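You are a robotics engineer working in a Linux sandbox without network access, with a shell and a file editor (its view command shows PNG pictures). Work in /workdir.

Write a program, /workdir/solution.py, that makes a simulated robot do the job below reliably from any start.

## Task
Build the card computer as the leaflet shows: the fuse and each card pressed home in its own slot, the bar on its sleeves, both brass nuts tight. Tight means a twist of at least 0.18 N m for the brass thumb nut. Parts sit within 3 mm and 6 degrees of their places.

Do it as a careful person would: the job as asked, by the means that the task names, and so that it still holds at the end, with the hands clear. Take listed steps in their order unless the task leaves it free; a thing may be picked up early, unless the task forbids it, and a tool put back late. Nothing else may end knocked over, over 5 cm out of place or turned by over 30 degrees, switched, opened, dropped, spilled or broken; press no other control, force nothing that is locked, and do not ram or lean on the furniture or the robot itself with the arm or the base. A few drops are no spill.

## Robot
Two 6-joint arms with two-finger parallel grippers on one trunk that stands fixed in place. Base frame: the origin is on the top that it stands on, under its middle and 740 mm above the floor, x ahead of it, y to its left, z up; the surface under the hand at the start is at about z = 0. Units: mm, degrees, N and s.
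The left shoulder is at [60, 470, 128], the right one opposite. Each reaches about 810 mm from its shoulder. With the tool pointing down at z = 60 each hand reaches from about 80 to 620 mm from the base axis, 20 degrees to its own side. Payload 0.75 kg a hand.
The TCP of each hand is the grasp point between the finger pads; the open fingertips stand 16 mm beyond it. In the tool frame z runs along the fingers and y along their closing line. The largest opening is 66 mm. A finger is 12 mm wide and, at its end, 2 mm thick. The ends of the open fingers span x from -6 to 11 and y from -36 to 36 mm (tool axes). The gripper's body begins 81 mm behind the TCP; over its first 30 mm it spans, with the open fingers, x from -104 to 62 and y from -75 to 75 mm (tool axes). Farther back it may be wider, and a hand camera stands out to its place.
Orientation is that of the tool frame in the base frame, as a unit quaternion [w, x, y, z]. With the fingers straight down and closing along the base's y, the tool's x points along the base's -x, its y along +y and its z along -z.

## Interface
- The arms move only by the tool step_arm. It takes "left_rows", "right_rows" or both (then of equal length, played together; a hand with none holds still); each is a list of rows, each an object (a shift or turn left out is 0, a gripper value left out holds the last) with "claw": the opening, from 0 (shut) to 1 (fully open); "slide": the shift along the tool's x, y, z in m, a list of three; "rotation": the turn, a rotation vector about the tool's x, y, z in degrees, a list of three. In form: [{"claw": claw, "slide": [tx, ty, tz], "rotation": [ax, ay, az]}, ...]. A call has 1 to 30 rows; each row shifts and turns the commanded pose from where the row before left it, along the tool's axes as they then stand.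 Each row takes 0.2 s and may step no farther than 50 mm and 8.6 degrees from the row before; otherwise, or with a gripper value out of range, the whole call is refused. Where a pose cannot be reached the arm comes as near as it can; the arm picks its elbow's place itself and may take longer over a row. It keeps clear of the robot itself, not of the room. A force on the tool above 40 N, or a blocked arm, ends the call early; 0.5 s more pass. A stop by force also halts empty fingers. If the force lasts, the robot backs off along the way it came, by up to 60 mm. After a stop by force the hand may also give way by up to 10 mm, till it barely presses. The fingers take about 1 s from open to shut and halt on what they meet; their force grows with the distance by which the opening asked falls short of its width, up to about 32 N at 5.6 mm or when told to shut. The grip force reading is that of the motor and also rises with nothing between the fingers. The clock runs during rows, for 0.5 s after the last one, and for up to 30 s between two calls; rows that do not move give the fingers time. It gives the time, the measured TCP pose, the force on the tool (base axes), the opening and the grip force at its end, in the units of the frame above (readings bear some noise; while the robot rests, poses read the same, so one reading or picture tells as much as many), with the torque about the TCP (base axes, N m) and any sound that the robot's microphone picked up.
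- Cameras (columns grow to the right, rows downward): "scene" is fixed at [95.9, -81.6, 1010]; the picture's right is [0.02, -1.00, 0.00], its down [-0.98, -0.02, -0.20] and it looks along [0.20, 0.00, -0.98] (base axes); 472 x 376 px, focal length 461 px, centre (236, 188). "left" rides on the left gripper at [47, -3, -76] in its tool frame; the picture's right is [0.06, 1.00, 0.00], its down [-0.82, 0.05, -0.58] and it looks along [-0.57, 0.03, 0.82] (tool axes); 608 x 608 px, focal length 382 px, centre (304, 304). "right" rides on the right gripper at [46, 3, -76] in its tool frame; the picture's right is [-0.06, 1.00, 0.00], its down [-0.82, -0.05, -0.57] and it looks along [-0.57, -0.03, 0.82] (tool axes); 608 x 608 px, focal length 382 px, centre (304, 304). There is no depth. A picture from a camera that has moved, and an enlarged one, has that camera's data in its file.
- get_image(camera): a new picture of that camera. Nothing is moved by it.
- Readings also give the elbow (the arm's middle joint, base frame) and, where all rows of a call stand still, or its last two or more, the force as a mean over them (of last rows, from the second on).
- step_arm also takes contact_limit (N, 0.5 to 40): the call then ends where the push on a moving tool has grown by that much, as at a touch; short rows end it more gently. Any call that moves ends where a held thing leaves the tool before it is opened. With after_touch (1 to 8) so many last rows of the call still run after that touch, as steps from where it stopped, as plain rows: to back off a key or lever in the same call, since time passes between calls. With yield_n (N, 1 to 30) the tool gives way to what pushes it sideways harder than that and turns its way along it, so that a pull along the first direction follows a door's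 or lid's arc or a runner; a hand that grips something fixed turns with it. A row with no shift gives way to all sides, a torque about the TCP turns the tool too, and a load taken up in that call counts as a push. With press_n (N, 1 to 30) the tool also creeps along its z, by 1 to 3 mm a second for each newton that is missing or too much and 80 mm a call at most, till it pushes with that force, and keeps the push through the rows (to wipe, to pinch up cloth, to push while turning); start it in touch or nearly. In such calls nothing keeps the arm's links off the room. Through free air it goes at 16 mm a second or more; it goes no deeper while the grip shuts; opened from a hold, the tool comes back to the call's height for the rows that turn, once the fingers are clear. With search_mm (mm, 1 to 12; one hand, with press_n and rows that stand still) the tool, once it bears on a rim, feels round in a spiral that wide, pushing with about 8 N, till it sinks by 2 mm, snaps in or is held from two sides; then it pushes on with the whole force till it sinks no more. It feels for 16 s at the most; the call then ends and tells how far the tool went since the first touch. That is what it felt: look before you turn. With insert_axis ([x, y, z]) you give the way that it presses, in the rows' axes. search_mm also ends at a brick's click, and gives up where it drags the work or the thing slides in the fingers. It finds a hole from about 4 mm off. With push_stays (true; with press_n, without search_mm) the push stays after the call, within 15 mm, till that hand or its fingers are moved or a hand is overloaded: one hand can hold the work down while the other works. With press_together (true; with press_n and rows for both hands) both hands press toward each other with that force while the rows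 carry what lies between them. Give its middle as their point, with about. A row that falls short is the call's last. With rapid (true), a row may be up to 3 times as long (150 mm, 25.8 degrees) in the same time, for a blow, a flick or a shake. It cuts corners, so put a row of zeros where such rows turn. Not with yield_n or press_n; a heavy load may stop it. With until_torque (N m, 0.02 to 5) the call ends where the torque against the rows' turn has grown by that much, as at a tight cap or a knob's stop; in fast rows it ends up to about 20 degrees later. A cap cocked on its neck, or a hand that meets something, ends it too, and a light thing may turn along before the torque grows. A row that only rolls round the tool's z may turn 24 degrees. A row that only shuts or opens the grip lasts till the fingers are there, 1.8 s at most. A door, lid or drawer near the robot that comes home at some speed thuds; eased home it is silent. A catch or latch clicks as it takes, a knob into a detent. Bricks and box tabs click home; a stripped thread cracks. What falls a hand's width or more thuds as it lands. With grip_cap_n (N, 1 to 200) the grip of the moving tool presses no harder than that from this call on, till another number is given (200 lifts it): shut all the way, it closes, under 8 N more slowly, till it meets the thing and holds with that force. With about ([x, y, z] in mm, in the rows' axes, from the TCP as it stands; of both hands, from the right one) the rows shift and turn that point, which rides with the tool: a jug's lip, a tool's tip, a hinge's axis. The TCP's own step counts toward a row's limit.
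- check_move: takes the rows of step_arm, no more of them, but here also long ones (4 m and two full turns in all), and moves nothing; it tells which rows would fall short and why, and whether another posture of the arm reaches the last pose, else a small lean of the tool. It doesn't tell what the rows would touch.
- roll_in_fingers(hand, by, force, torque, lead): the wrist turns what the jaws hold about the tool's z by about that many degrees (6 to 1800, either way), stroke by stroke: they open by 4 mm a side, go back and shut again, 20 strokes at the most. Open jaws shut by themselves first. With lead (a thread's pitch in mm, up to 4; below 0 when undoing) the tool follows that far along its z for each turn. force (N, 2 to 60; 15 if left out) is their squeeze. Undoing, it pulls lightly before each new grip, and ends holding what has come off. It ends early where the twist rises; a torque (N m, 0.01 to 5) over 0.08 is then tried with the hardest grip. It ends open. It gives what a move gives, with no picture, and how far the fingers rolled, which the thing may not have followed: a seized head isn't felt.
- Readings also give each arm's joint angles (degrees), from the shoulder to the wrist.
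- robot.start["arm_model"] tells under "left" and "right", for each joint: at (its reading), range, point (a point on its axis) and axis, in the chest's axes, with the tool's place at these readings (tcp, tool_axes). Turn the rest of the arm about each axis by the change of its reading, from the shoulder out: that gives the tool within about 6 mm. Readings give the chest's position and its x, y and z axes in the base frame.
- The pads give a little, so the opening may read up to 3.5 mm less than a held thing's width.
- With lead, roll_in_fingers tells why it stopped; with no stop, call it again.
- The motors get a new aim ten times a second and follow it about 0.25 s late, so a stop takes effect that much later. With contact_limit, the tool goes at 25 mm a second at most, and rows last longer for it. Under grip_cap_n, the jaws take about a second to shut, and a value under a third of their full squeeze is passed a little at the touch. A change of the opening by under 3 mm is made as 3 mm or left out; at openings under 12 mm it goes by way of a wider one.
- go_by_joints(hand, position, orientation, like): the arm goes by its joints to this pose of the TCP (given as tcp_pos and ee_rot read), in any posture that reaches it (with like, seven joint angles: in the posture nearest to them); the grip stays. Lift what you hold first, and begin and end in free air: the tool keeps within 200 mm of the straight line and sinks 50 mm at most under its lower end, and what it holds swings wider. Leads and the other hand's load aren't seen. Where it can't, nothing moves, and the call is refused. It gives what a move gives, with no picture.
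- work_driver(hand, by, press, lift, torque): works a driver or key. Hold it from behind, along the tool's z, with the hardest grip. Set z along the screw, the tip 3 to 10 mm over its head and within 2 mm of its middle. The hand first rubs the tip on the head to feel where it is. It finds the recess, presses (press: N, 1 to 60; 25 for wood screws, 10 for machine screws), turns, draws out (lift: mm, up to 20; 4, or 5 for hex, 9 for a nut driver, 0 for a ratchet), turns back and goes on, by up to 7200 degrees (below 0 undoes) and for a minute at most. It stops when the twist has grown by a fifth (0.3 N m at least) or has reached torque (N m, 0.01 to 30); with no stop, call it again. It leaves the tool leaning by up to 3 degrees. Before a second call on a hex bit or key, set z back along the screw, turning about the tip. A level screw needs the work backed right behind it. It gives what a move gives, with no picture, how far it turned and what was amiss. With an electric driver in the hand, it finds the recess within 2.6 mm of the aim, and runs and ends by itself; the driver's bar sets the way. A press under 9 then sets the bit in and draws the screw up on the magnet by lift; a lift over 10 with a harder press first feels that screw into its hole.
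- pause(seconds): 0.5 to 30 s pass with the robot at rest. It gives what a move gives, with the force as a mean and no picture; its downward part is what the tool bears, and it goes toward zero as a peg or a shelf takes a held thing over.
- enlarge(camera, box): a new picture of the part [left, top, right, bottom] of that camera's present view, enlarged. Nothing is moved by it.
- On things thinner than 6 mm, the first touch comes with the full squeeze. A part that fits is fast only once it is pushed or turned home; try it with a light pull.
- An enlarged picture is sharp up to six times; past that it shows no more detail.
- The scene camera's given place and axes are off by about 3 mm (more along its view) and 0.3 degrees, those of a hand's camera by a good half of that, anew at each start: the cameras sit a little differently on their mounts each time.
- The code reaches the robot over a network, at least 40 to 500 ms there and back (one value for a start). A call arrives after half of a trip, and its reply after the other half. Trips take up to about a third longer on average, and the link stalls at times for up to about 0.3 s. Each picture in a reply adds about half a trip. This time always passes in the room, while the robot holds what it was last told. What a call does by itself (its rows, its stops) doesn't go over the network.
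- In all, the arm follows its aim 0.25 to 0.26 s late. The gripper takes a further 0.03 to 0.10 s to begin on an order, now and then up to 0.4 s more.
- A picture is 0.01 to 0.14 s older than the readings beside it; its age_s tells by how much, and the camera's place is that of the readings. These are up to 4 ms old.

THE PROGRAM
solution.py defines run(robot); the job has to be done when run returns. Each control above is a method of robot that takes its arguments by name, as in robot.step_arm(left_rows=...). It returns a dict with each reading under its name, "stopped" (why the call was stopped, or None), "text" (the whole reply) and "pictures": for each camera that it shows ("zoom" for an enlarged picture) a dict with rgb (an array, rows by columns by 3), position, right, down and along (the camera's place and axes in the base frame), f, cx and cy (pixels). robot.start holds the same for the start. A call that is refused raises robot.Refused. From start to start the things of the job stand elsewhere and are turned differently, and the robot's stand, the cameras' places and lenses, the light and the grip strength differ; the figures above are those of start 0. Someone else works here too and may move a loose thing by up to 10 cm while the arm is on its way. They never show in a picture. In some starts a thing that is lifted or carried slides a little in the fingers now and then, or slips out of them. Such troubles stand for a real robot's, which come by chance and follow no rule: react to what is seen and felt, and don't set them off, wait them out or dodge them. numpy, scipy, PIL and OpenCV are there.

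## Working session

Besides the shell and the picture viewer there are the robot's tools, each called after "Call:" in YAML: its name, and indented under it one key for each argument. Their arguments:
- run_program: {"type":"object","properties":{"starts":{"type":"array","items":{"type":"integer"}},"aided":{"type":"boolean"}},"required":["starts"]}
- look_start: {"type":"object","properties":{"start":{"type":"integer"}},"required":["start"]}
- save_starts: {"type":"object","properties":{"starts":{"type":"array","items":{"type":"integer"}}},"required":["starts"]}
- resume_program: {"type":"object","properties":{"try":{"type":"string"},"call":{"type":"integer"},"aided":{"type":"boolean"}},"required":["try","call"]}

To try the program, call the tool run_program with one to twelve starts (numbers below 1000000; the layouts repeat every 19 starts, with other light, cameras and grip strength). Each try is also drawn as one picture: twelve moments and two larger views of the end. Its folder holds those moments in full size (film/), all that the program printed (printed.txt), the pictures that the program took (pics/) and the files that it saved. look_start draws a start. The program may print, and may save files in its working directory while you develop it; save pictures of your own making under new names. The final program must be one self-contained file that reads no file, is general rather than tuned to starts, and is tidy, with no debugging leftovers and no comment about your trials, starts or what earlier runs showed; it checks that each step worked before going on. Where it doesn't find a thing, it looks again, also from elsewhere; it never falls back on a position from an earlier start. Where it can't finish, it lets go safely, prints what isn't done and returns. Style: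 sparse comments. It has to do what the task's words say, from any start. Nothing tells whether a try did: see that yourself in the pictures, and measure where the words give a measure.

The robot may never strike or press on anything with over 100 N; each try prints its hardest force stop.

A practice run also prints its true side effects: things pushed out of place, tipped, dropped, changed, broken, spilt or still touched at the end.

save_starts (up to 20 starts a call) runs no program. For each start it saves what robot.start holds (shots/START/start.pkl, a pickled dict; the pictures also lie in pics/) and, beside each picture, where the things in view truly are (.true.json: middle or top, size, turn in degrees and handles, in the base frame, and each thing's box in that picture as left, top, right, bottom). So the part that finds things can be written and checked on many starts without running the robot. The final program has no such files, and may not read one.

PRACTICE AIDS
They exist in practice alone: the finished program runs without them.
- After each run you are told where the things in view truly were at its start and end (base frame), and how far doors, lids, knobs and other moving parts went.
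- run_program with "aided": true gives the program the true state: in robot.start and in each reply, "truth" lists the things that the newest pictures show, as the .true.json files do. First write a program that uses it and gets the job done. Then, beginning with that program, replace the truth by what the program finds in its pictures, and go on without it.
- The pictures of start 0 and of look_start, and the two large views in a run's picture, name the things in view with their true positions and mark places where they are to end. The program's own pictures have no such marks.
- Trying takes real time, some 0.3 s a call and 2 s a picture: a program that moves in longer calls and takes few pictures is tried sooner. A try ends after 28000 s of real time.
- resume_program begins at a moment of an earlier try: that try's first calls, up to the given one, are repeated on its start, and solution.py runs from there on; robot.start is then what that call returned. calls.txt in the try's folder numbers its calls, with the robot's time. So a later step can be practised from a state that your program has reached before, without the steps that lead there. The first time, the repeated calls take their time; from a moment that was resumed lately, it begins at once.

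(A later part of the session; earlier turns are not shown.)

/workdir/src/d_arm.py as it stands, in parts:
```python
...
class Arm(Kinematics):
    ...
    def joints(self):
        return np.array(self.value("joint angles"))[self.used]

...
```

```bash
cd /workdir; cat src/e_bench.py; cat dev/trace.py; cat dev/e11.py dev/e14.py dev/e15.py; cat dev/last.sh; ls runs | tail -8
```

```text
# ---------------------------------------------------------------- what is on the bench

CELL, CORNER, CELLS = 2.0, -600.0, 650


def cells_of(points):
    return np.clip(np.round((points[..., :2] - CORNER) / CELL).astype(int), 0, CELLS - 1)


def disc(radius):
    return cv2.getStructuringElement(cv2.MORPH_ELLIPSE, (2 * int(radius / CELL) + 1,) * 2)


def height_map(scene):
    heights = np.zeros((CELLS, CELLS), np.float32)
    tops = [apply(pose, piece.points) for shape, pose in scene for piece in shape.pieces]
    for points in sorted(tops, key=lambda p: p[:, 2].max()):
        cv2.fillConvexPoly(heights, cv2.convexHull(cells_of(points)[:, ::-1].astype(np.int32)), float(points[:, 2].max()))
    return heights


@functools.lru_cache(None)
def hand_points(width):
    pieces = hand_pieces(width)
    return [np.vstack([p.surface(spacing) for p in group]) for group, spacing in ((pieces[:2], 3), (pieces[2:4], 5), (pieces[4:], 8))]


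class Terrain:
    """A height map, grown by several margins."""

    MARGINS = ((0, 2, 4), (2, 4, 10), (4, 10, 20))

    def __init__(self, heights):
        self.grown = {m: cv2.dilate(heights - 2 * (heights < 10), disc(m)) for m in (0, 2, 4, 10, 20)}

    def depth(self, points, margin):
        """How far the lowest of the points lies under the grown surface."""
        i, j = cells_of(points).T
        return (self.grown[margin][i, j] - points[:, 2]).max()

    def crowding(self, tool, width):
        """A cost for how near the hand comes to things; infinite if it touches."""
        groups = [apply(tool, points) for points in hand_points(round(width))]
        for margins, cost in zip(self.MARGINS, (np.inf, 8.0, 2.0)):
            if any(self.depth(g, m) + k * m > 0 for g, m, k in zip(groups, margins, (0, 0.7, 0.7))):
                return cost
        return 0.0


class Bench:
    def __init__(self):
        self.board = Shape(board_pieces())
        self.parts = [Card(name) for name in ("video", "sound", "serial", "processor", "memory", "program")]
        self.parts += [Fuse(), Sleeve(ROD_X), Sleeve(-ROD_X), Bar(), Nut(ROD_X), Nut(-ROD_X)]
        self.ground = np.zeros((CELLS, CELLS), np.float32)

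    def scene(self, without=None):
        return [(self.board, np.eye(4))] + [(p.shape, p.pose) for p in self.parts if p.pose is not None and p is not without]

    def terrain(self, without=None):
        return Terrain(np.maximum(self.ground, height_map(self.scene(without))))

    def chart(self, views, trunk):
        """Bounds the heights of unknown things: they rise from wherever the bare bench was never seen."""
        axis = CORNER + CELL * np.arange(CELLS)
        grid = np.stack(np.meshgrid(axis, axis, 0.0, indexing="ij"), -1)[:, :, 0]
        bare, low = np.zeros((2, CELLS, CELLS), np.uint8)
        for view in views:
            pixels, depth = view.project(grid)
            seen = (pixels > 2).all(2) & (pixels < view.size - 3).all(2) & (norm(grid - view.pose[:3, 3], axis=2) < 2 * view.pose[2, 3])
            bare |= seen & (view.sample(view.mask("bench"), pixels) > 0)
            low |= seen & (view.sample(cv2.morphologyEx(view.mask("pink"), cv2.MORPH_OPEN, np.ones((5, 5))), pixels) > 0)
        standing = [(p.shape, p.pose) for p in self.parts if p.pose is not None and p.place()[2] > 32]
        lying = [thing for thing in self.scene() if all(thing[0] is not shape for shape, _ in standing)]
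        bare = cv2.morphologyEx(bare, cv2.MORPH_OPEN, disc(4)) | (cv2.dilate(height_map(lying), disc(6)) > 0)
        low = (low & (cv2.dilate(height_map(self.scene()[1:]), disc(50)) > 0)) | (cv2.dilate(height_map(standing), disc(14)) > 0)
        covered = cv2.morphologyEx(1 - bare, cv2.MORPH_OPEN, disc(2))
        unknown = cv2.morphologyEx(covered & (1 - low), cv2.MORPH_OPEN, disc(6))
        small = unknown & (1 - cv2.morphologyEx(unknown, cv2.MORPH_OPEN, disc(66)))
        edge, inside = (CELL * cv2.distanceTransform(m, cv2.DIST_L2, 5) for m in (covered, unknown))
        self.ground = np.maximum.reduce([np.minimum(4 * edge, 37), np.minimum(6 * inside, 100) * small, np.minimum(2.2 * inside, 270)])
        self.ground[norm(grid[..., :2] - trunk[:2], axis=2) < 35] = 900

    def refit(self, part, guess, views, reach=7.0):
        pivot = guess @ frame(*part.centre)
        return fit_model(part.shape, guess, views, self.scene(part), part.spread, pivot, reach)

    def confirm(self, part, view):
        """Finds the part at or near its known place in a close view. Returns whether it did."""
        best = self.refit(part, part.pose, [view], 10)
        if best.score < 0.85:
            shifts = [(x, y, 0) for x in (-10, 0, 10) for y in (-10, 0, 10) if x or y]
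            best = max([best] + [self.refit(part, moved(part.pose, shift), [view], 8) for shift in shifts], key=lambda fit: fit.score)
        if best.score > part.least:
            part.pose = best.pose
        return best.score > part.least or self.search(part, [view], part.place(), 130)

    def find_parts(self, views):
        """Finds every part that is not yet fitted: where its colour shows, or else where it last was."""
        last = {part: part.pose for part in self.parts if not part.done}
        for part in last:
            part.pose = None
        for part, pose in last.items():
            if not self.search(part, views) and pose is not None:
                fits = [self.refit(part, pose, [view]) for view in views if view.shows(apply(pose, [part.centre])).any()]
                if fits and max(fit.score for fit in fits) > part.least:
                    part.pose = max(fits, key=lambda fit: fit.score).pose

    def search(self, part, views, around=None, radius=np.inf):
        """Finds the part in any of the views. Returns whether it did."""
        others = [p.place() for p in self.parts if p.name == part.name and p is not part and p.pose is not None]
        guesses = []
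        for view in views:
            for match, pose in part_guesses(part, view, self.scene(part)):
                place = apply(pose, part.centre)
                sight = view.pose[:3, 3] - place
                if (sight[2] > 0.5 * norm(sight) and all(norm(place - other) > 23 for other in others)
                        and (around is None or norm(place - around) < radius)):
                    guesses.append((match - norm(sight) / 2000, pose, view))
        best, found = 0.0, None
        for match, pose, view in sorted(guesses, key=lambda g: -g[0])[:10]:
            fit = self.refit(part, pose, [view])
            if fit.score > part.least and match * fit.score ** 2 > best:
                best, found = match * fit.score ** 2, fit.pose
        if found is not None:
            part.pose = found
        return found is not None


import pickle,os,time,traceback
np.set_printoptions(precision=1,suppress=True,linewidth=200)
_L=open('log.txt','w'); _N={'calls':0,'t':0,'im':0}
def vec(T): return gap(np.eye(4),T)
def log(*a): print('[%d %.0fs]'%(_N['calls'],_N['t']),*[('%.2f'%x if isinstance(x,(float,np.floating)) else x) for x in a],file=_L,flush=True)
def overlay(view,shape,T,scene):
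    im=np.ascontiguousarray((255*(view.rgb[:,:,::-1]/255)**.8).astype(np.uint8))
    e,_,P,ac,st=expected_edges(view,shape,T,list(scene))
    if len(e):
        fo,s=edge_candidates(view,P,ac,st,1.2); px,d=view.project(P); good=((abs(fo)<np.maximum(.45*view.f/d,1.3)[:,None])&(s>.15)).any(1)
        for q,a,g in zip(px,ac,good):
            t=a[::-1]*[1,-1]*1.2; cv2.line(im,tuple(np.round((q-t)*16).astype(int)),tuple(np.round((q+t)*16).astype(int)),(0,255,255) if g else (255,0,255),1,cv2.LINE_AA,4)
    return im
_call=Link.call
def _c(self,control,**k):
    r=_call(self,control,**k); _N['calls']+=1; _N['t']=r.get('time',_N['t'])
    if r.get('stopped'): log('   STOP',r['stopped'][:130])
    snd=[l for l in r.get('text','').split('\n') if any(w in l.lower() for w in('sound','click','thud','crack','felt','rolled','sank','short'))]
    if snd: log('   TEXT',' | '.join(snd)[:400])
    return r
Link.call=_c
_fit=fit_model; _N['quiet']=0
def _keep(n,f,shape,guess,views,scene,spread,pivot,reach):
    if views: cv2.imwrite(n+'.jpg',np.hstack([overlay(v,shape,f.pose,scene) for v in views]))
    pickle.dump(([(cv2.imencode('.png',v.rgb)[1],v.f,v.centre,v.pose,v.blinds) for v in views],shape,guess,scene,spread,pivot,reach,f.pose),open(n+'.pkl','wb'))
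def fit_model(shape,guess,views,scene,spread,pivot=None,reach=6.0):
    f=_fit(shape,guess,views,scene,spread,pivot,reach); args=(shape,guess,views,scene,spread,pivot,reach)
    if 0<len(shape.pieces)<12 and len(shape.edges)>6:
        if not _N.get('best') or f.score>_N['best'][0].score: _N['best']=(f,args)
        if not _N['quiet']:
            _N['im']+=1; n='f%03d'%_N['im']; log('  fit',n,f.score,f.count,len(views),'at',vec(f.pose)); _keep(n,f,*args)
    return f
def _wrap(cls,name,pre=None,post=None,quiet=False):
    g=getattr(cls,name,None)
    if g is None: return
    def w(self,*a,**k):
        if pre: pre(self,*a,**k)
        _N['quiet']+=quiet
        try: r=g(self,*a,**k)
        except Trouble as e:
            if not getattr(e,'seen',0):
                log('TROUBLE in',name,e); e.seen=1
                if name=='inspect' and _N.get('best'): log('   best x%d'%_N['calls'],_N['best'][0].score); _keep('x%d'%_N['calls'],_N['best'][0],*_N['best'][1])
            raise
        finally: _N['quiet']-=quiet
        if post: post(self,r,*a,**k)
        return r
    setattr(cls,name,w)
def _miss(s,target,*a,**k):
    tip=frame(*np.mean(np.reshape(k.get('tips',a[2] if len(a)>2 else (0,0,0)),(-1,3)),0)); return gap(s.tool()@tip,target@tip)
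def _c0(s,*a,**k): _N['c0']=_N['calls']; _N['F']=[]
_wrap(Arm,'settle',_c0,lambda s,r,*a,**k:log('  settle',r,_N['calls']-_N['c0'],_miss(s,*a,**k)))
_wrap(Arm,'lower',_c0,lambda s,r,*a,**k:log('  lower',_N['calls']-_N['c0'],_miss(s,*a,**k),'left %.1f'%r,'F',' '.join('%.0f/%.0f'%f for f in _N['F'][-30:])))
_wrap(Arm,'claw',None,lambda s,r,o,**k:log('  claw',o,s.width(),s.value('finger_force')) if o<1 else 0)
_wrap(Arm,'locate',lambda s,v,*a:_N.__setitem__('b',v.pose),lambda s,r,v,*a:0 if _N['quiet'] or r and norm(vec(v.pose@inv(_N['b'])))<1.5 else log('  locate',s.side,r,vec(v.pose@inv(_N['b']))))
_wrap(Bench,'confirm',lambda s,p,*a:_N.__setitem__('p',p.pose),lambda s,r,p,v:(log('  confirm',r,'moved',gap(_N['p'],p.pose),'at',vec(p.pose)),cv2.imwrite('c%03d.jpg'%_N['calls'],overlay(v,p.shape,p.pose,s.scene(p)))),True)
def _insp(s,r,arm,p,*a):
    _N['im']+=1; n='f%03d'%_N['im']; f,args=_N['best']; log('  inspect',n,f.score,f.count,len(args[2]),'held moved',vec(p.held@inv(_N['h'])@frame(z=11))-[0,0,11,0,0,0],'at',vec(p.pose)); _keep(n,f,*args)
def _insp0(s,arm,p,*a): _N['h']=p.held; _N['best']=None
_wrap(Job,'inspect',_insp0,_insp,True)
_wrap(Bench,'search',None,lambda s,r,p,*a,**k:log('  search',p.name,r,vec(p.pose) if r else ''),True)
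_wrap(Job,'survey',lambda s:log('SURVEY'),lambda s,r:log('  found',*[p.name[:3]+str(None if p.pose is None else p.place().round().astype(int)) for p in s.bench.parts if not p.done]),True)
_wrap(Job,'choose',None,lambda s,r,p,*a,**k:log(' plan',p.name,r.cost,r.arm.side,r.final,'pick',r.arm.posture(p.pose@r.grip.pose),'lean %.0f'%(180-lean(p.pose@r.grip.pose)),'put',r.arm.posture(r.goal@r.grip.pose),'lean %.0f'%(180-lean(r.goal@r.grip.pose)),'' if r.final else vec(r.goal)))
_wrap(Job,'travel',None,lambda s,r,a,T,*b:log('  travel miss',gap(a.tool(),T)[:3]) if norm(gap(a.tool(),T)[:3])>9 else 0)
_wrap(Job,'watch',None,lambda s,r,a,p,*b:log('  watch',r,s.other(a).tool()[:3,3]))
_wrap(Job,'fetch',lambda s,p,*a,**k:log('FETCH',p.name))
_wrap(Job,'insert',lambda s,a,p,*b,**k:log('INSERT',p.name))
_wrap(Job,'press',lambda s,p,*b,**k:log('PRESS',p.name))
_J=open('joints.txt','w')
def _rec(s,r,*a,**k):
    _N.setdefault('F',[]).append((s.tool()[2,3],s.value('wrist_force')[2]))
    qa,qr=s.solve(s.aim),s.solve(s.reading())
    if qa is not None and qr is not None: print(_N['calls'],int(s.side=='left'),int(bool(r)),*np.r_[qa,qr,s.value('wrist_force'),s.value('wrist_torque'),vec(s.tool())[:3]].round(3),file=_J,flush=True)
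_wrap(Arm,'play',None,_rec)
def _l0(s,*a,**k): _N['l0']=s.tool(); _N['c0']=_N['calls']
_wrap(Arm,'lift',_l0,lambda s,r,*a,**k:log('  lift',_N['calls']-_N['c0'],gap(_N['l0'],s.tool())))
_wrap(Arm,'roll',None,lambda s,r,to,*a,**k:log('  roll %.0f>%.1f'%(to,s.joints()[5]),vec(s.tool())[:3],'F',s.force(),'T %.2f'%s.value('wrist_torque')[2],s.width()))
def renew(job):
    old=job.bench.parts; job.bench.parts=Bench().parts; job.bench.board=Bench().board
    for p,o in zip(job.bench.parts,old): p.pose=o.pose; p.done=getattr(o,'done',False); p.held=o.held
    job.surveys=getattr(job,'surveys',1)
    for a in job.arms: a.anchor=a.side_of_slack=None
def snap(job,name):
    r=job.link.robot; job.link.robot=None; pickle.dump((job,dict(calls=_N['calls'])),open(f'job_{name}.pkl','wb')); job.link.robot=r; log('SNAP',name)
def unsnap(robot,path):
    job,n=pickle.load(open('/workdir/runs/'+path,'rb')); job.link.robot=robot; renew(job); job.link.state.update({k:v for k,v in robot.start.items() if k!='pictures'}); _N['calls']=n['calls']; return job
import sys,types
_M=types.ModuleType(__name__); _M.__dict__.update(globals())
_dump=pickle.dump; _load=pickle.load
class _P:
    @staticmethod
    def dump(o,f): sys.modules[__name__]=_M; _dump(o,f)
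    @staticmethod
    def load(f): sys.modules[__name__]=_M; return _load(f)
pickle=_P
def run(robot):
  try:
    job=Job(robot); job.survey(); snap(job,'sur')
    for i,part in enumerate(job.bench.parts):
        job.install(part); snap(job,str(i))
  except Exception: log(traceback.format_exc())
def run(robot):
  try:
    job=unsnap(robot,'026_start2/job_m.pkl'); P=job.bench.parts; part=P[10]; arm=job.arms[0]
    arm.shift([0,0,-5]); point=part.goal[:3,3]+[0,0,21]
    for k in range(14):
        st=arm.roll(150,12,until_torque=0.2)
        if st: break
        arm.claw(40); arm.roll(-150,22)
        target=hand_pose(point,heading(arm.tool())+180)
        if not near(arm.tool(),target,[(0,0,10)],(1.5,2.5,1.5)): arm.settle(target,(1.2,2,1.2),5); arm.relax(); log('   at',arm.tool()[:3,3])
        arm.claw(0)
        if k%3==2:
            part.pose=raised(part.goal,2); job.height_left(arm,part)
    snap(job,'s')
    for k in range(14): arm.roll(arm.solve(arm.aim)[5]+(1.5 if k<10 else 5),12)
    arm.claw(34); part.pose=part.goal; job.height_left(arm,part)
  except Exception: log(traceback.format_exc()[-600:])
def run(robot):
  try:
    job=unsnap(robot,'026_start2/job_m.pkl'); arm=job.arms[0]
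    def show(t): log(t,arm.tool()[:3,3],arm.force(),arm.value('wrist_torque')*10,(arm.solve(arm.aim)-arm.solve(arm.reading()))*10)
    for k in range(3): arm.step([{}]); show('1')
    for k in range(3): r=arm.step([{}]*4); show('4')
    log([k for k in r if 'force' in k or 'mean' in k]); log([l for l in r['text'].split('\n') if 'mean' in l])
    for k in range(5): arm.shift([0,0,-2.5]); show('d1'); log('     ',arm.value('wrist_force')); arm.step([{}]*3); show('  3')
    for k in range(5): r=arm.shift([0,0,2.5],rest=2); show('u2')
  except Exception: log(traceback.format_exc()[-600:])
#!/bin/bash
# last.sh [from-line] : log of the newest run
cat $(ls -dt /workdir/runs/* | head -1)/log.txt | grep -v '  search' | tail -n +${1:-1} | cut -c1-${2:-260} | sed 's/  */ /g'
023_start2
024_start2
025_start2
026_start2
027_start2
028_start2
029_start2
030_start2
```

```bash
cd /workdir; cat src/c_vision.py
```

```text
# ---------------------------------------------------------------- fitting models to pictures

class View:
    """A picture, the camera's pose, and the solids that hide part of it."""

    def __init__(self, picture, pose, blinds=(), gains=1.0):
        self.rgb = np.clip(picture["rgb"] * gains, 0, 255).astype(np.uint8)
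        self.tones = cv2.GaussianBlur(16 * np.sqrt(self.rgb.astype(np.float32)), (0, 0), 0.9)
        self.f = picture["f"]
        self.centre = np.array([picture["cx"], picture["cy"]]) - 0.5
        self.size = np.array(self.rgb.shape[1::-1])
        self.pose = pose
        self.blinds = list(blinds)

    def project(self, points):
        local = apply(inv(self.pose), points)
        depth = np.maximum(local[..., 2], 1e-3)
        return local[..., :2] / depth[..., None] * self.f + self.centre, depth

    def rays(self, pixels):
        flat = (pixels - self.centre) / self.f
        return unit(np.c_[flat, np.ones(len(flat))]) @ self.pose[:3, :3].T

    def shows(self, points, margin=4):
        pixels, depth = self.project(points)
        inside = (depth > 15) & (pixels > margin).all(1) & (pixels < self.size - margin).all(1)
        for shape, place in self.blinds:
            sight = apply(inv(self.pose), points[inside])
            hit = shape.cast(place, np.zeros(3), unit(sight))[0]
            inside[inside] = hit > norm(sight, axis=1)
        return inside

    def render(self, scene, pixels):
        rays = self.rays(pixels)
        distance = np.full(len(rays), np.inf)
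        colour = np.tile(np.array(BENCH, float), (len(rays), 1))
        for shape, pose in scene:
            d, c = shape.cast(pose, self.pose[:3, 3], rays)
            nearer = d < distance
            distance[nearer], colour[nearer] = d[nearer], c[nearer]
        return distance, colour

    def sample(self, image, pixels):
        pixels = pixels.astype(np.float32)
        return cv2.remap(image, pixels[..., 0], pixels[..., 1], cv2.INTER_LINEAR, borderMode=cv2.BORDER_REPLICATE)

    def mask(self, tint):
        return tinted(self.rgb, *TINTS[tint])

    def blobs(self, tint):
        """Convex outlines of the patches of a tint."""
        mask, found = self.mask(tint), []
        for closing, opening in ((3, 1), (3, 5), (11, 3)):
            patches = cv2.morphologyEx(mask, cv2.MORPH_CLOSE, np.ones((closing, closing)))
            patches = cv2.morphologyEx(patches, cv2.MORPH_OPEN, np.ones((opening, opening)))
            contours = cv2.findContours(patches, cv2.RETR_LIST, cv2.CHAIN_APPROX_SIMPLE)[0]
            hulls = [outline(c[:, 0]) for c in contours if cv2.contourArea(c, True) < -25]
            found += [h for h in hulls if all(overlap(h, other) < 0.8 for other in found)]
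        return found

    def at_height(self, pixel, z):
        ray = self.rays(np.array([pixel]))[0]
        return self.pose[:3, 3] + ray * (z - self.pose[2, 3]) / min(ray[2], -0.05)


def tinted(rgb, hues, saturations, values):
    hue, saturation, value = cv2.split(cv2.cvtColor(cv2.GaussianBlur(rgb, (0, 0), 0.7).astype(np.float32), cv2.COLOR_RGB2HSV))
    return (((hue - hues[0]) % 360 <= hues[1] - hues[0]) & (saturation >= saturations[0]) & (saturation <= saturations[1])
            & (value >= values[0]) & (value <= values[1])).astype(np.uint8)


def white_balance(pictures):
    """Channel gains that give the bench its usual colour."""
    bench = np.vstack([p["rgb"][tinted(p["rgb"], (180, 235), (0.1, 0.5), (60, 220)) > 0] for p in pictures])
    return BENCH / np.median(bench, axis=0) if len(bench) > 5000 else np.ones(3)


def outline(pixels):
    return cv2.convexHull(np.float32(pixels))[:, 0]


def middle(hull):
    m = cv2.moments(hull)
    return np.array([m["m10"], m["m01"]]) / m["m00"] if m["m00"] > 1 else hull.mean(0)


def overlap(a, b):
    both = max(cv2.intersectConvexConvex(a, b)[0], 0)
    return both / max(cv2.contourArea(a) + cv2.contourArea(b) - both, both, 1)


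def expected_edges(view, shape, pose, scene):
    """Points on the model's visible edges, with the colour steps that each may show."""
    eye = view.pose[:3, 3]
    a, b = apply(pose, shape.edges[:, 0]), apply(pose, shape.edges[:, 1])
    normals = shape.edges[:, 2:] @ pose[:3, :3].T
    facing = (normals * (eye - a)[:, None]).sum(2) > 0
    crease = (normals[:, 0] * normals[:, 1]).sum(1) < 0.6
    usable = np.where(crease, facing.any(1), facing[:, 0] != facing[:, 1])
    span = norm(np.cross(b - a, unit(eye - a)), axis=1) * view.f / norm(eye - (a + b) / 2, axis=1)
    count = np.where(usable, np.minimum(np.round(span / 6 + 0.25), 40), 0).astype(int)
    edge = np.repeat(np.arange(len(a)), count)
    rank = np.arange(len(edge)) - np.repeat(np.cumsum(count) - count, count)
    along = 0.05 + 0.9 * (rank + 0.5) / count[edge]
    points = a[edge] + (b - a)[edge] * along[:, None]
    keep = view.shows(points)
    edge, along, points = edge[keep], along[keep], points[keep]
    pixels = view.project(points)[0]
    tangent = unit(view.project(points + 0.1 * unit(b - a)[edge])[0] - pixels)
    across = tangent[:, ::-1] * [-1, 1]
    distance, colour = view.render([(shape, pose)] + scene, np.vstack([pixels + 1.2 * across, pixels - 1.2 * across]))
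    tones = 16 * np.sqrt(np.where(np.isinf(distance)[:, None, None], BACKDROPS, colour[:, None])).reshape(2, -1, len(BACKDROPS), 3)
    own = norm(points - eye, axis=1)
    step = tones[0] - tones[1]
    step[points[:, 2] < 85, 2] = 0      # only raised things are seen against the leaflet
    keep = (distance.reshape(2, -1).min(0) > own - 2.5 - 0.015 * own) & (norm(step[:, 0], axis=1) > 24)
    return edge[keep], along[keep], points[keep], across[keep], unit(step[keep])


def edge_candidates(view, points, across, step, reach):
    """Offsets (px) and strengths of the best matching steps across each expected edge."""
    pixels, depth = view.project(points)
    limit = np.maximum(reach * view.f / depth, 2.5)
    half = min(int(limit.max()) + 3, 120)
    offsets = np.arange(-half, half + 1.0)
    line = pixels[:, None] + across[:, None] * offsets[:, None]
    side = across[:, None, ::-1] * [1.5, -1.5]
    profile = sum(view.sample(view.tones, line + k * side) for k in (-1, 0, 1)) / 3
    change = (profile[:, 2:] - profile[:, :-2]) / 2
    response = (change @ step.transpose(0, 2, 1)).max(2)
    left, mid, right = response[:, :-2], response[:, 1:-1], response[:, 2:]
    likeness = mid / (norm(change[:, 1:-1], axis=2) + 1e-6)
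    peak = (mid >= left) & (mid > right) & (mid > 2.5) & (np.abs(offsets[2:-2]) < limit[:, None])
    strength = np.where(peak, likeness ** 2 * mid / (np.abs(mid) + 10), 0)
    exact = offsets[2:-2] + np.where(peak, 0.5 * (left - right) / np.minimum(left - 2 * mid + right, -1e-6), 0)
    best = np.argsort(-strength, axis=1)[:, :5]
    return np.take_along_axis(exact, best, 1), np.take_along_axis(strength, best, 1)


SCATTERED = np.random.default_rng(0).normal(size=(500, 10)) * np.linspace(0.3, 1.4, 500)[:, None]


class Fit:
    def __init__(self, pose, score=0.0, count=0, information=None):
        self.pose, self.score, self.count, self.information = pose, score, count, information


def fit_model(shape, guess, views, scene, spread, pivot=None, reach=6.0):
    """Moves the model from the guess until its edges lie on those in the pictures.

    spread is the guess's standard deviation along and about the axes of the pivot, or its covariance.
    Two views may each be shifted a little to agree. The score is the share of the expected edges that were found.
    """
    pivot = guess if pivot is None else pivot
    spread = spread if np.ndim(spread) == 2 else np.diag(np.square(np.array(spread, float)))
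    prior = inv(block_diag(spread, np.eye(2 * len(views)) * (0.3 if len(views) > 1 else 1e-6)))
    x = np.zeros(len(prior))

    def posed(state, k=None):
        pose = pivot @ frame(*state[:6]) @ inv(pivot) @ guess
        return pose if k is None else moved(pose, views[k].pose[:3, :2] @ state[6 + 2 * k:8 + 2 * k])

    stages = [reach] + [r for r in (7.0, 3.0, 1.5) if r < 0.8 * reach] + [1.2]
    for stage, radius in enumerate(stages):
        rows = []
        for k, view in enumerate(views):
            pose = posed(x, k)
            edge, _, points, across, step = expected_edges(view, shape, pose, scene)
            if len(edge) < 3:
                continue
            pixels, depth = view.project(points)
            shifted = [view.project(apply(posed(x + d, k) @ inv(pose), points))[0] for d in 0.01 * np.eye(len(x))]
            slope = np.stack([((s - pixels) * across).sum(1) / 0.01 for s in shifted], 1)
            found, strength = edge_candidates(view, points, across, step, radius)
            scale = depth / view.f
            weight = 1 / ((0.6 * scale) ** 2 + (0.12 ** 2 + (0.35 * scale) ** 2) * np.bincount(edge)[edge])
            rows.append((slope * scale[:, None], found * scale[:, None], strength, scale, weight))
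        if sum(len(r[0]) for r in rows) < 12:
            return Fit(guess)
        J, found, strength, scale, weight = (np.concatenate(c) for c in zip(*rows))

        def support(dx, blur):
            miss = found - (J @ dx)[:, None]
            return strength * np.exp(-0.5 * (miss / np.maximum(blur, 0.8 * scale)[:, None]) ** 2)

        def merit(dx, blur):
            return support(dx, blur).max(1) @ np.sqrt(weight) * np.exp(-0.01 * (x + dx) @ prior @ (x + dx))

        def refined(dx):
            for blur in np.geomspace(radius / 4, radius / 9, 6):
                share = support(dx, blur)
                share /= share.sum(1, keepdims=True) + 0.08
                information = J.T @ (J * (share.sum(1) * weight)[:, None])
                dx = np.linalg.solve(information + prior, J.T @ ((share * found).sum(1) * weight) - prior @ x)
            return dx, information

        starts = [np.zeros(len(x))]
        if stage == 0:
            starts += sorted(SCATTERED[:, :len(x)] @ np.linalg.cholesky(inv(prior)).T, key=lambda d: -merit(d, radius / 7))[:12]
        dx, information = max(map(refined, starts), key=lambda r: merit(r[0], radius / 12))
        x = x + dx
    close = np.abs(found - (J @ dx)[:, None]) < np.maximum(0.45, 1.3 * scale)[:, None]
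    return Fit(posed(x), (close & (strength > 0.15)).any(1).mean(), len(J), information[:6, :6])


def board_guesses(view):
    """Poses of the board, the likeliest first, from pairs of its coloured slot labels."""
    labels = [(np.array([x - 9, 5, 20]), [view.at_height(middle(b), 20) for b in view.blobs(name)])
              for name, x in SLOT_X.items() if name != "video"]
    guesses = []
    for (a, seen_a), (b, seen_b) in itertools.combinations([l for l in labels if l[1]], 2):
        for p, q in itertools.product(seen_a, seen_b):
            scale = norm(q - p) / norm(b - a)
            if norm(b - a) > 60 and 0.8 < scale < 1.25:
                T = frame(*(p + q) / 2, rz=np.degrees(np.arctan2(*(q - p)[1::-1])))
                misses = [norm(seen - apply(T, scale * (c - (a + b) / 2)), axis=1).min() for c, seen in labels if seen]
                guesses.append((np.exp(-np.square(misses) / 100).sum(), T @ frame(*-(a + b) / 2)))
    best = [T for votes, T in sorted(guesses, key=lambda g: -g[0])[:2] if votes > 2.6]
    return [T @ frame(y=y) for T in best for y in (0, -18, 18)]


def part_guesses(part, view, scene):
    """Resting poses in which the part would cover a patch of its tint that the scene doesn't account for."""
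    guesses, body = [], part.shape.pieces[0].points
    for blob in view.blobs(part.tint):
        centre, area, trials = middle(blob), cv2.contourArea(blob), []
        if tinted(view.render(scene, centre[None])[1][None], *TINTS[part.tint]).any():
            continue
        for restings in part.restings:
            for resting in restings:
                own = apply(resting, body.mean(0))
                pose = moved(resting, view.at_height(centre, own[2]) - own)
                hull = outline(view.project(apply(pose, body))[0])
                if resting is restings[0] and not 0.15 < area / max(cv2.contourArea(hull), 1) < 4:
                    break
                trials.append((overlap(hull, blob), pose))
        trials.sort(key=lambda t: -t[0])
        kept = []
        for match, pose in trials:
            if match > max(0.4, 0.75 * trials[0][0]) and all(norm(gap(pose, T)[3:]) > 50 for _, T in kept):
                kept.append((match, pose))
        guesses += kept
    return guesses
```

```bash
cd /workdir; for d in runs/018_*; do echo $d $(stat -c '%y' $d/log.txt | cut -c12-19) $(ls -lt --time-style=full-iso $d/pics | tail -1 | awk '{print $7}' | cut -c1-8) $(tail -1 $d/log.txt | cut -c1-20); done; ls runs/018_start1; nproc
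```

```text
runs/018_start1 11:14:09 00:00:00 [28 59s] SNAP sur
runs/018_start10 11:14:13 00:00:00 [28 63s] SNAP sur
runs/018_start14 11:12:28 00:00:00
runs/018_start15 11:13:50 00:00:00 [29 60s] SNAP sur
runs/018_start16 11:14:11 00:00:00 [28 54s] SNAP sur
runs/018_start2 11:13:50 00:00:00 [28 60s] SNAP sur
runs/018_start3 11:13:45 00:00:00 [28 58s] SNAP sur
runs/018_start4 11:12:46 00:00:00
runs/018_start5 11:13:15 00:00:00
runs/018_start6 11:13:26 00:00:00 [28 61s] SNAP sur
runs/018_start7 11:13:22 00:00:00 [28 54s] SNAP sur
runs/018_start9 11:12:26 00:00:00
calls.txt
film
film.png
job_sur.pkl
joints.txt
log.txt
pics
printed.txt
solution.py
2
```

```bash
cd /workdir; dev/last.sh | cut -c1-170 | tail -70
```

```text
[615 1057s] roll 150>150.0 [112. 0.6 121. ] F [7.4 9. 0.7] T 0.03 22.30
[617 1062s] roll -150>-149.4 [112.5 -0.4 120.4] F [7.4 8.4 3. ] T -0.04 40.20
[618 1063s] claw 0 23.90 31.20
[619 1069s] roll 150>150.1 [111.9 0.1 120.3] F [-3.3 -2.6 -5.3] T 0.03 23.90
[621 1074s] roll -150>-149.7 [111.7 -0.8 122.9] F [-3.5 -4.6 -4.1] T -0.03 40.00
[625 1084s] settle True 4 [-0.5 0.3 0.7 -0. -0.3 0. ]
[626 1085s] at [110.9 -0.1 118.5]
[627 1086s] claw 0 23.50 30.70
[628 1092s] roll 150>150.1 [111.7 -1.5 117.8] F [3.4 1.3 6.3] T 0.02 22.30
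[630 1097s] roll -150>-149.4 [110.5 1. 116.4] F [-1.3 -1.3 -0.5] T -0.01 40.20
[632 1102s] settle True 2 [ 0.8 -0.7 -1.2 0.2 -0. 0.2]
[633 1103s] at [110.8 1.1 120.7]
[634 1105s] claw 0 23.90 31.00
[637 1105s] fit f001 0.65 113 2 at [112.1 0.1 102. -0. 0. -0. ]
[638 1112s] roll 150>150.0 [111.8 -0.9 120.2] F [-5.5 -7.7 -6.1] T 0.06 23.70
[640 1117s] roll -150>-149.5 [110.4 1.6 121.4] F [3.7 3.4 0.4] T -0.03 39.80
[643 1124s] settle True 3 [ 0.1 1. -0.9 -0.3 -0.1 0. ]
[644 1126s] at [110. -0.2 123. ]
[645 1127s] claw 0 23.70 31.60
[646 1133s] roll 150>149.8 [111.9 0.1 122.3] F [-1.4 -3.8 -0.5] T 0.06 22.30
[648 1138s] roll -150>-149.7 [110.5 1.2 123.9] F [0.1 0.2 0.8] T -0.03 40.20
[653 1150s] settle False 5 [ 0.3 0.6 3.8 0.5 -0.4 -0.3]
[654 1151s] at [110.8 0.2 115.5]
[655 1153s] claw 0 23.70 31.50
[656 1159s] roll 150>149.8 [111.7 -1. 115.3] F [8.1 5.2 1.6] T 0.02 23.70
[658 1164s] roll -150>-149.6 [109.7 1.1 116.8] F [2.4 2.4 0.2] T -0.02 39.80
[663 1176s] settle False 5 [-4. 5.1 3.1 0.5 -0. 0.5]
[664 1177s] at [114.3 -4.5 115.5]
[665 1178s] claw 0 22.30 31.40
[668 1178s] fit f002 0.65 102 2 at [111.8 0. 99.5 0. 0.1 0. ]
[669 1185s] roll 150>149.5 [111.7 -1.2 114.7] F [-2.3 0.2 3.7] T 0.07 22.30
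[671 1190s] roll -150>-149.7 [113.1 -2. 114.1] F [1.9 1.7 1.3] T 0.00 40.20
[673 1195s] settle True 2 [ 0.5 -0.1 -1.8 -0.2 -0.3 0.1]
[674 1196s] at [111.1 0.3 121.3]
[675 1198s] claw 0 23.90 30.50
[676 1203s] STOP stopped in row 24 (right hand): the torque grew by the amount asked; the commanded pose is now the measured one
[677 1204s] roll 150>115.9 [112.1 -0.1 121.8] F [ -6.6 -6.7 -15.9] T -0.05 23.90
[677 1204s] SNAP s
[678 1206s] roll 118>116.2 [112.3 -0.1 121.8] F [ -3.1 -3.2 -10.9] T 0.14 23.90
[679 1207s] roll 119>117.8 [112.3 -0.1 122.1] F [ -7.7 -6.6 -14.6] T 0.11 23.90
[680 1208s] roll 121>119.5 [112.4 -0.2 122.2] F [ -8.2 -8.8 -15.6] T 0.09 23.90
[681 1209s] roll 122>121.2 [112.3 -0.2 122.5] F [ -8. -8.7 -14.5] T 0.04 23.70
[682 1210s] roll 124>122.5 [112.4 -0.2 122.7] F [ -8.3 -8.7 -15.4] T 0.08 23.70
[683 1211s] roll 125>124.8 [112.2 0.2 122.8] F [ -4.2 -4.5 -12. ] T -0.10 23.20
[684 1213s] roll 127>126.2 [112.1 0.4 123. ] F [ -5.8 -5.8 -11.6] T -0.06 23.00
[685 1214s] roll 128>127.7 [112.1 0.7 123.1] F [-3.7 -2.8 -9.6] T -0.02 22.80
[686 1215s] roll 130>129.2 [112.2 0.4 123.3] F [ -7.5 -6.8 -13.1] T -0.05 22.50
[687 1216s] roll 131>130.4 [112.2 0.6 123.4] F [ -8.4 -5.9 -11.7] T -0.01 22.50
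[688 1217s] roll 136>134.7 [112.2 0.7 123.6] F [-1.9 -2.9 -7.4] T 0.19 22.30
[689 1218s] roll 141>139.6 [112.2 0.7 123.6] F [-2.8 -3.9 -8.6] T 0.25 22.30
[690 1219s] roll 146>144.3 [112.2 0.7 123.7] F [-2.7 -2.6 -7.4] T 0.28 22.30
[691 1221s] roll 151>149.2 [112.2 0.7 123.8] F [-2.4 -3.5 -8.2] T 0.34 22.30
[695 1222s] fit f003 0.78 162 2 at [112.1 0.4 99.1 0.2 -0. -0. ]
```

```bash
cd /workdir; for r in 027 028 029; do echo == $r; sed -n '/^def run/,$p' runs/${r}_start2/solution.py | head -22; grep -E 'roll|STOP|settle' runs/${r}_start2/log.txt | cut -c1-120 | sed 's/  */ /g' | head -24; done
```

```text
== 027
def run(robot):
  try:
    job=unsnap(robot,'026_start2/job_m.pkl'); P=job.bench.parts; part=P[10]; arm=job.arms[0]
    arm.shift([0,0,-2])
    for k in range(12):
        st=roll(arm,150-arm.joints()[5],1.0,until_torque=0.1)
        if st: break
        arm.claw(34); roll(arm,-300,0,22); arm.claw(0)
        if k%2==0:
            part.pose=raised(part.goal,3); job.height_left(arm,part)
    for k in range(14): roll(arm,1.5 if k<10 else 5)
    arm.claw(34); part.pose=part.goal; job.height_left(arm,part)
  except Exception: log(traceback.format_exc()[-600:])
[615 1057s] roll 150.30 q6 149.80 aim 149.90 [111.9 0.8 121.2] F [ 6.7 7.5 -4.4] Tz 0.05 22.30 None
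[617 1062s] roll -300 q6 -149.50 aim -150.09 [112.9 0. 124.2] F [8.4 8.5 1.3] Tz 0.02 34.30 None
[622 1071s] roll 299.80 q6 149.50 aim 149.70 [112.2 1.5 123.8] F [-1.8 -1.9 -7.3] Tz 0.05 23.50 None
[624 1076s] roll -300 q6 -150.00 aim -150.29 [112.4 -0.5 126. ] F [-3.2 -3.9 -2.4] Tz 0.01 34.50 None
[626 1083s] roll 300.00 q6 149.50 aim 149.70 [112.1 0.3 125.8] F [-0.4 -0. -0.2] Tz 0.05 23.70 None
[628 1088s] roll -300 q6 -150.00 aim -150.28 [112.2 -1. 126.9] F [2.2 2.5 0. ] Tz 0.03 33.80 None
[633 1098s] roll 300.00 q6 149.40 aim 149.71 [112. 0.4 126.8] F [ 2.2 3. -0.8] Tz 0.04 22.30 None
[635 1103s] roll -300 q6 -149.80 aim -150.28 [113. -0.7 129. ] F [2.5 2.6 0.6] Tz -0.02 34.30 None
[637 1109s] STOP stopped in row 18 (right hand): the held thing left the tool; the commanded pose is now the measured
[637 1109s] roll 299.90 q6 62.00 aim 61.60 [112.8 -0.5 130.9] F [1.4 2.1 0.5] Tz -0.07 0.00 stopped in row 18 (right ha
[638 1110s] roll 1.50 q6 62.90 aim 63.10 [112.3 -0.1 130.9] F [0.5 1. 1. ] Tz 0.00 0.00 None
[639 1112s] roll 1.50 q6 64.40 aim 64.60 [112.5 -0.7 130.8] F [-3.5 -2.8 -1.8] Tz 0.02 0.00 None
[640 1113s] roll 1.50 q6 65.70 aim 66.10 [112.1 -0.2 130.8] F [1.2 0.6 0.6] Tz 0.01 0.00 None
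[641 1114s] roll 1.50 q6 67.60 aim 67.60 [112.5 -0.6 130.7] F [-0.4 -0.2 -0.3] Tz 0.05 0.00 None
[642 1115s] roll 1.50 q6 68.80 aim 69.10 [112. -0.2 130.7] F [0.6 0.4 1.1] Tz 0.02 0.00 None
[643 1116s] roll 1.50 q6 70.30 aim 70.60 [112.1 -0.7 130.8] F [-2.8 -2.1 -2. ] Tz 0.00 0.00 None
[644 1118s] roll 1.50 q6 72.20 aim 72.10 [112.4 -0.3 130.9] F [-2.6 -2.4 -1.8] Tz 0.01 0.00 None
[645 1119s] roll 1.50 q6 73.60 aim 73.60 [112.4 -0.7 131.1] F [-2.3 -2.6 -0.9] Tz 0.01 0.00 None
[646 1120s] roll 1.50 q6 74.80 aim 75.10 [112. -0.3 131.1] F [0.7 0.5 1. ] Tz -0.03 0.00 None
[647 1121s] roll 1.50 q6 76.40 aim 76.60 [112.4 -0.7 131.1] F [-0.8 -0.9 -0.4] Tz 0.02 0.00 None
[648 1122s] roll 5 q6 81.40 aim 81.60 [112.4 -0.3 130. ] F [-2.6 -4.5 -0.4] Tz 0.02 0.00 None
[649 1123s] roll 5 q6 86.20 aim 86.60 [112.4 -0.3 129.8] F [5.9 6.2 7.7] Tz 0.02 0.00 None
[650 1124s] roll 5 q6 91.40 aim 91.60 [112.3 -0.5 129.9] F [-0.9 -0.8 -0.1] Tz 0.05 0.00 None
[651 1126s] roll 5 q6 96.40 aim 96.60 [112.9 0.1 131.7] F [2.8 1.7 1. ] Tz 0.01 0.00 None
== 028
def run(robot):
  try:
    job=unsnap(robot,'026_start2/job_m.pkl'); P=job.bench.parts; part=P[10]; arm=job.arms[0]
    arm.shift([0,0,-2]); point=part.goal[:3,3]+[0,0,20.5]
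    for k in range(14):
        st=roll(arm,150-arm.joints()[5],until_torque=0.1)
        if st: break
        arm.claw(34); roll(arm,-300,0.7*(point-arm.tool()[:3,3]),22)
        for _ in range(4):
            miss=point-arm.tool()[:3,3]
            if norm(miss[:2])<1.2 and abs(miss[2])<1.5: break
            arm.shift(0.7*miss); log('   shift',arm.tool()[:3,3])
        arm.claw(0)
        if k%2==0:
            part.pose=raised(part.goal,3); job.height_left(arm,part)
    snap(job,'s')
    for k in range(14): roll(arm,1.5 if k<10 else 5)
    arm.claw(34); part.pose=part.goal; job.height_left(arm,part)
  except Exception: log(traceback.format_exc()[-600:])
[615 1057s] roll 150.30 q6 149.80 aim 149.90 [111.8 0.8 121.2] F [ 0.1 1. -10.9] Tz 0.06 22.30 None
[617 1062s] roll -300 q6 -149.50 aim -150.05 [112.4 -1. 122.7] F [ 0.6 1.1 -0.1] Tz -0.03 34.30 None
[626 1074s] STOP stopped in row 13 (right hand): the torque grew by the amount asked; the commanded pose is now the m
[626 1074s] roll 299.50 q6 -6.80 aim -7.08 [111.9 -0.1 114.8] F [-2. -2.5 -0.5] Tz -0.10 23.70 stopped in row 13 (righ
[627 1075s] roll 1.50 q6 -6.30 aim -5.58 [111.9 -0.1 114.8] F [-3.2 -3.9 -0.7] Tz 0.05 23.70 None
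[628 1076s] roll 1.50 q6 -4.80 aim -4.08 [111.9 -0.1 114.8] F [1.4 2. 0.3] Tz 0.08 23.70 None
[629 1077s] roll 1.50 q6 -3.60 aim -2.58 [111.9 -0.2 114.9] F [-3.8 -4.1 -0.7] Tz 0.08 23.70 None
[630 1078s] roll 1.50 q6 -2.10 aim -1.08 [111.9 -0.1 114.8] F [-3.6 -3.3 0.3] Tz 0.09 23.70 None
[631 1080s] roll 1.50 q6 -0.50 aim 0.41 [111.9 -0.1 114.8] F [-5.2 -5.5 -1. ] Tz 0.15 23.70 None
[632 1081s] roll 1.50 q6 1.10 aim 1.91 [111.9 -0.1 114.8] F [-4.8 -5.4 -1.1] Tz 0.07 23.70 None
[633 1082s] roll 1.50 q6 2.70 aim 3.41 [111.9 -0.1 114.8] F [-4.2 -3.1 0.4] Tz 0.07 23.70 None
[634 1083s] roll 1.50 q6 4.10 aim 4.91 [111.8 -0.1 114.8] F [-3.5 -4.2 -1.1] Tz 0.10 23.70 None
[635 1084s] roll 1.50 q6 5.30 aim 6.41 [111.9 -0.1 114.8] F [-2.8 -2.9 0.2] Tz 0.10 23.70 None
[636 1085s] roll 1.50 q6 7.00 aim 7.91 [111.9 -0.1 114.8] F [4.3 4.5 5.8] Tz 0.08 23.70 None
[637 1086s] roll 5 q6 11.90 aim 12.91 [111.9 -0.1 114.8] F [3.4 3.5 3.9] Tz 0.06 23.70 None
[638 1088s] roll 5 q6 17.20 aim 17.91 [111.8 0. 114.7] F [-4.2 -2.1 -0.2] Tz 0.05 23.70 None
[639 1089s] roll 5 q6 22.10 aim 22.91 [111.9 -0. 114.7] F [3. 4.7 4.9] Tz 0.05 23.70 None
[640 1090s] roll 5 q6 26.90 aim 27.91 [111.8 -0. 114.7] F [3.6 4.5 3.4] Tz -0.01 23.70 None
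== 029
def run(robot):
  try:
    job=unsnap(robot,'026_start2/job_m.pkl'); arm=job.arms[0]
    def show(t): log(t,arm.tool()[:3,3],arm.force(),arm.value('wrist_torque')*10,(arm.solve(arm.aim)-arm.solve(arm.reading()))*10)
    for k in range(3): arm.step([{}]); show('1')
    for k in range(3): r=arm.step([{}]*4); show('4')
    log([k for k in r if 'force' in k or 'mean' in k]); log([l for l in r['text'].split('\n') if 'mean' in l])
    for k in range(5): arm.shift([0,0,-2.5]); show('d1'); log('     ',arm.value('wrist_force')); arm.step([{}]*3); show('  3')
    for k in range(5): r=arm.shift([0,0,2.5],rest=2); show('u2')
  except Exception: log(traceback.format_exc()[-600:])
```

```bash
cd /workdir; python3 - <<'E'
import numpy as np
np.set_printoptions(precision=1,suppress=True,linewidth=200)
d=np.loadtxt('runs/030_start2/joints.txt')
for r in d:
    if 620<=r[0]<=675: print(int(r[0]),'cmd',r[3:8].round(2).tolist(),'cmd-q',(r[3:8]-r[9:14]).round(2).tolist(),r[-3:])
E
```

```text
622 cmd [44.31, 39.23, 47.7, -1.82, 90.41] cmd-q [-0.32, -0.28, -0.25, 0.0, -0.12] [112.    1.2 134.9]
623 cmd [44.22, 39.71, 49.19, -1.71, 89.26] cmd-q [-0.32, 0.22, 0.07, -0.1, -0.4] [111.5   0.5 129.1]
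624 cmd [44.21, 40.26, 49.66, -1.77, 88.84] cmd-q [-0.34, 0.83, -0.44, -0.14, -0.07] [111.   -0.  124.6]
625 cmd [44.19, 40.86, 49.34, -1.82, 89.02] cmd-q [-0.2, 0.51, -0.19, -0.27, -0.18] [112.5  -0.3 118.8]
626 cmd [44.49, 40.42, 48.95, -1.34, 89.32] cmd-q [0.04, 0.09, -0.68, 0.0, -0.08] [110.9  -0.1 118.5]
631 cmd [44.45, 40.0, 47.61, -1.68, 90.55] cmd-q [-0.27, -0.46, 0.07, -0.15, -0.38] [110.8   2.4 128.2]
632 cmd [44.3, 39.75, 49.39, -1.81, 89.09] cmd-q [-0.39, -0.52, 0.07, 0.07, -0.39] [111.2   0.7 120.7]
633 cmd [44.6, 39.32, 49.0, -1.34, 89.39] cmd-q [-0.1, -0.97, -0.28, 0.38, -0.12] [110.8   1.1 120.7]
641 cmd [44.54, 39.43, 47.64, -1.77, 90.71] cmd-q [-0.37, -0.12, -0.6, -0.06, 0.16] [109.3   2.6 133. ]
642 cmd [44.24, 39.84, 48.97, -1.76, 89.49] cmd-q [-0.32, 0.21, -0.17, -0.15, -0.02] [111.8   1.  127.7]
643 cmd [44.22, 40.24, 49.5, -1.84, 89.14] cmd-q [-0.15, 0.5, -0.82, -0.33, 0.43] [111.9  -1.  120.4]
644 cmd [44.52, 39.8, 49.11, -1.36, 89.44] cmd-q [-0.0, 0.11, -0.8, 0.01, 0.08] [110.   -0.2 123. ]
649 cmd [44.51, 40.1, 47.9, -1.82, 90.59] cmd-q [-0.33, 0.21, -0.11, 0.02, -0.24] [109.9   1.6 131. ]
650 cmd [44.26, 40.28, 49.34, -1.71, 89.18] cmd-q [-0.98, 1.01, -0.04, -0.83, -0.32] [105.    6.9 129.8]
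651 cmd [43.7, 41.01, 49.6, -2.37, 88.85] cmd-q [-0.32, 0.44, -0.31, -0.04, -0.05] [116.6  -5.  114.8]
652 cmd [44.11, 40.63, 49.55, -1.88, 88.96] cmd-q [-0.16, -0.02, -0.19, -0.28, -0.06] [113.4  -1.3 114.8]
653 cmd [44.32, 40.19, 49.64, -1.97, 88.96] cmd-q [-0.21, -0.3, -0.22, -0.12, -0.14] [111.7  -0.6 115.7]
654 cmd [44.62, 39.76, 49.25, -1.49, 89.26] cmd-q [-0.04, -0.71, -0.69, 0.36, 0.21] [110.8   0.2 115.5]
659 cmd [44.46, 39.48, 47.72, -1.68, 90.51] cmd-q [-0.18, -0.22, -0.04, -0.33, -0.25] [110.8   2.3 134.2]
660 cmd [44.38, 39.8, 49.39, -1.96, 89.15] cmd-q [-0.33, -0.04, -0.24, -0.12, -0.11] [110.8   0.8 123. ]
661 cmd [44.24, 40.01, 49.56, -1.85, 88.97] cmd-q [-0.3, 0.25, -0.24, -0.01, -0.21] [111.7  -0.5 123. ]
662 cmd [44.24, 40.29, 49.58, -1.74, 88.87] cmd-q [-0.9, 0.93, 0.22, -0.66, -0.28] [107.1   6.6 129.1]
663 cmd [43.76, 40.95, 49.86, -2.24, 88.83] cmd-q [-0.23, 0.67, -0.27, -0.09, -0.02] [116.   -5.1 116.4]
664 cmd [44.06, 40.52, 49.46, -1.77, 89.13] cmd-q [-0.02, 0.36, -1.04, 0.15, 0.43] [114.3  -4.5 115.5]
672 cmd [44.27, 40.17, 47.53, -1.65, 90.9] cmd-q [-0.38, -0.1, -0.82, 0.0, 0.36] [110.6   0.8 125.7]
673 cmd [44.18, 40.01, 48.79, -1.7, 89.66] cmd-q [-0.26, -0.05, -0.79, -0.32, 0.34] [111.5   0.1 121.3]
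674 cmd [44.48, 39.57, 48.39, -1.23, 89.96] cmd-q [0.02, -0.53, -1.09, 0.08, 0.51] [111.1   0.3 121.3]
```

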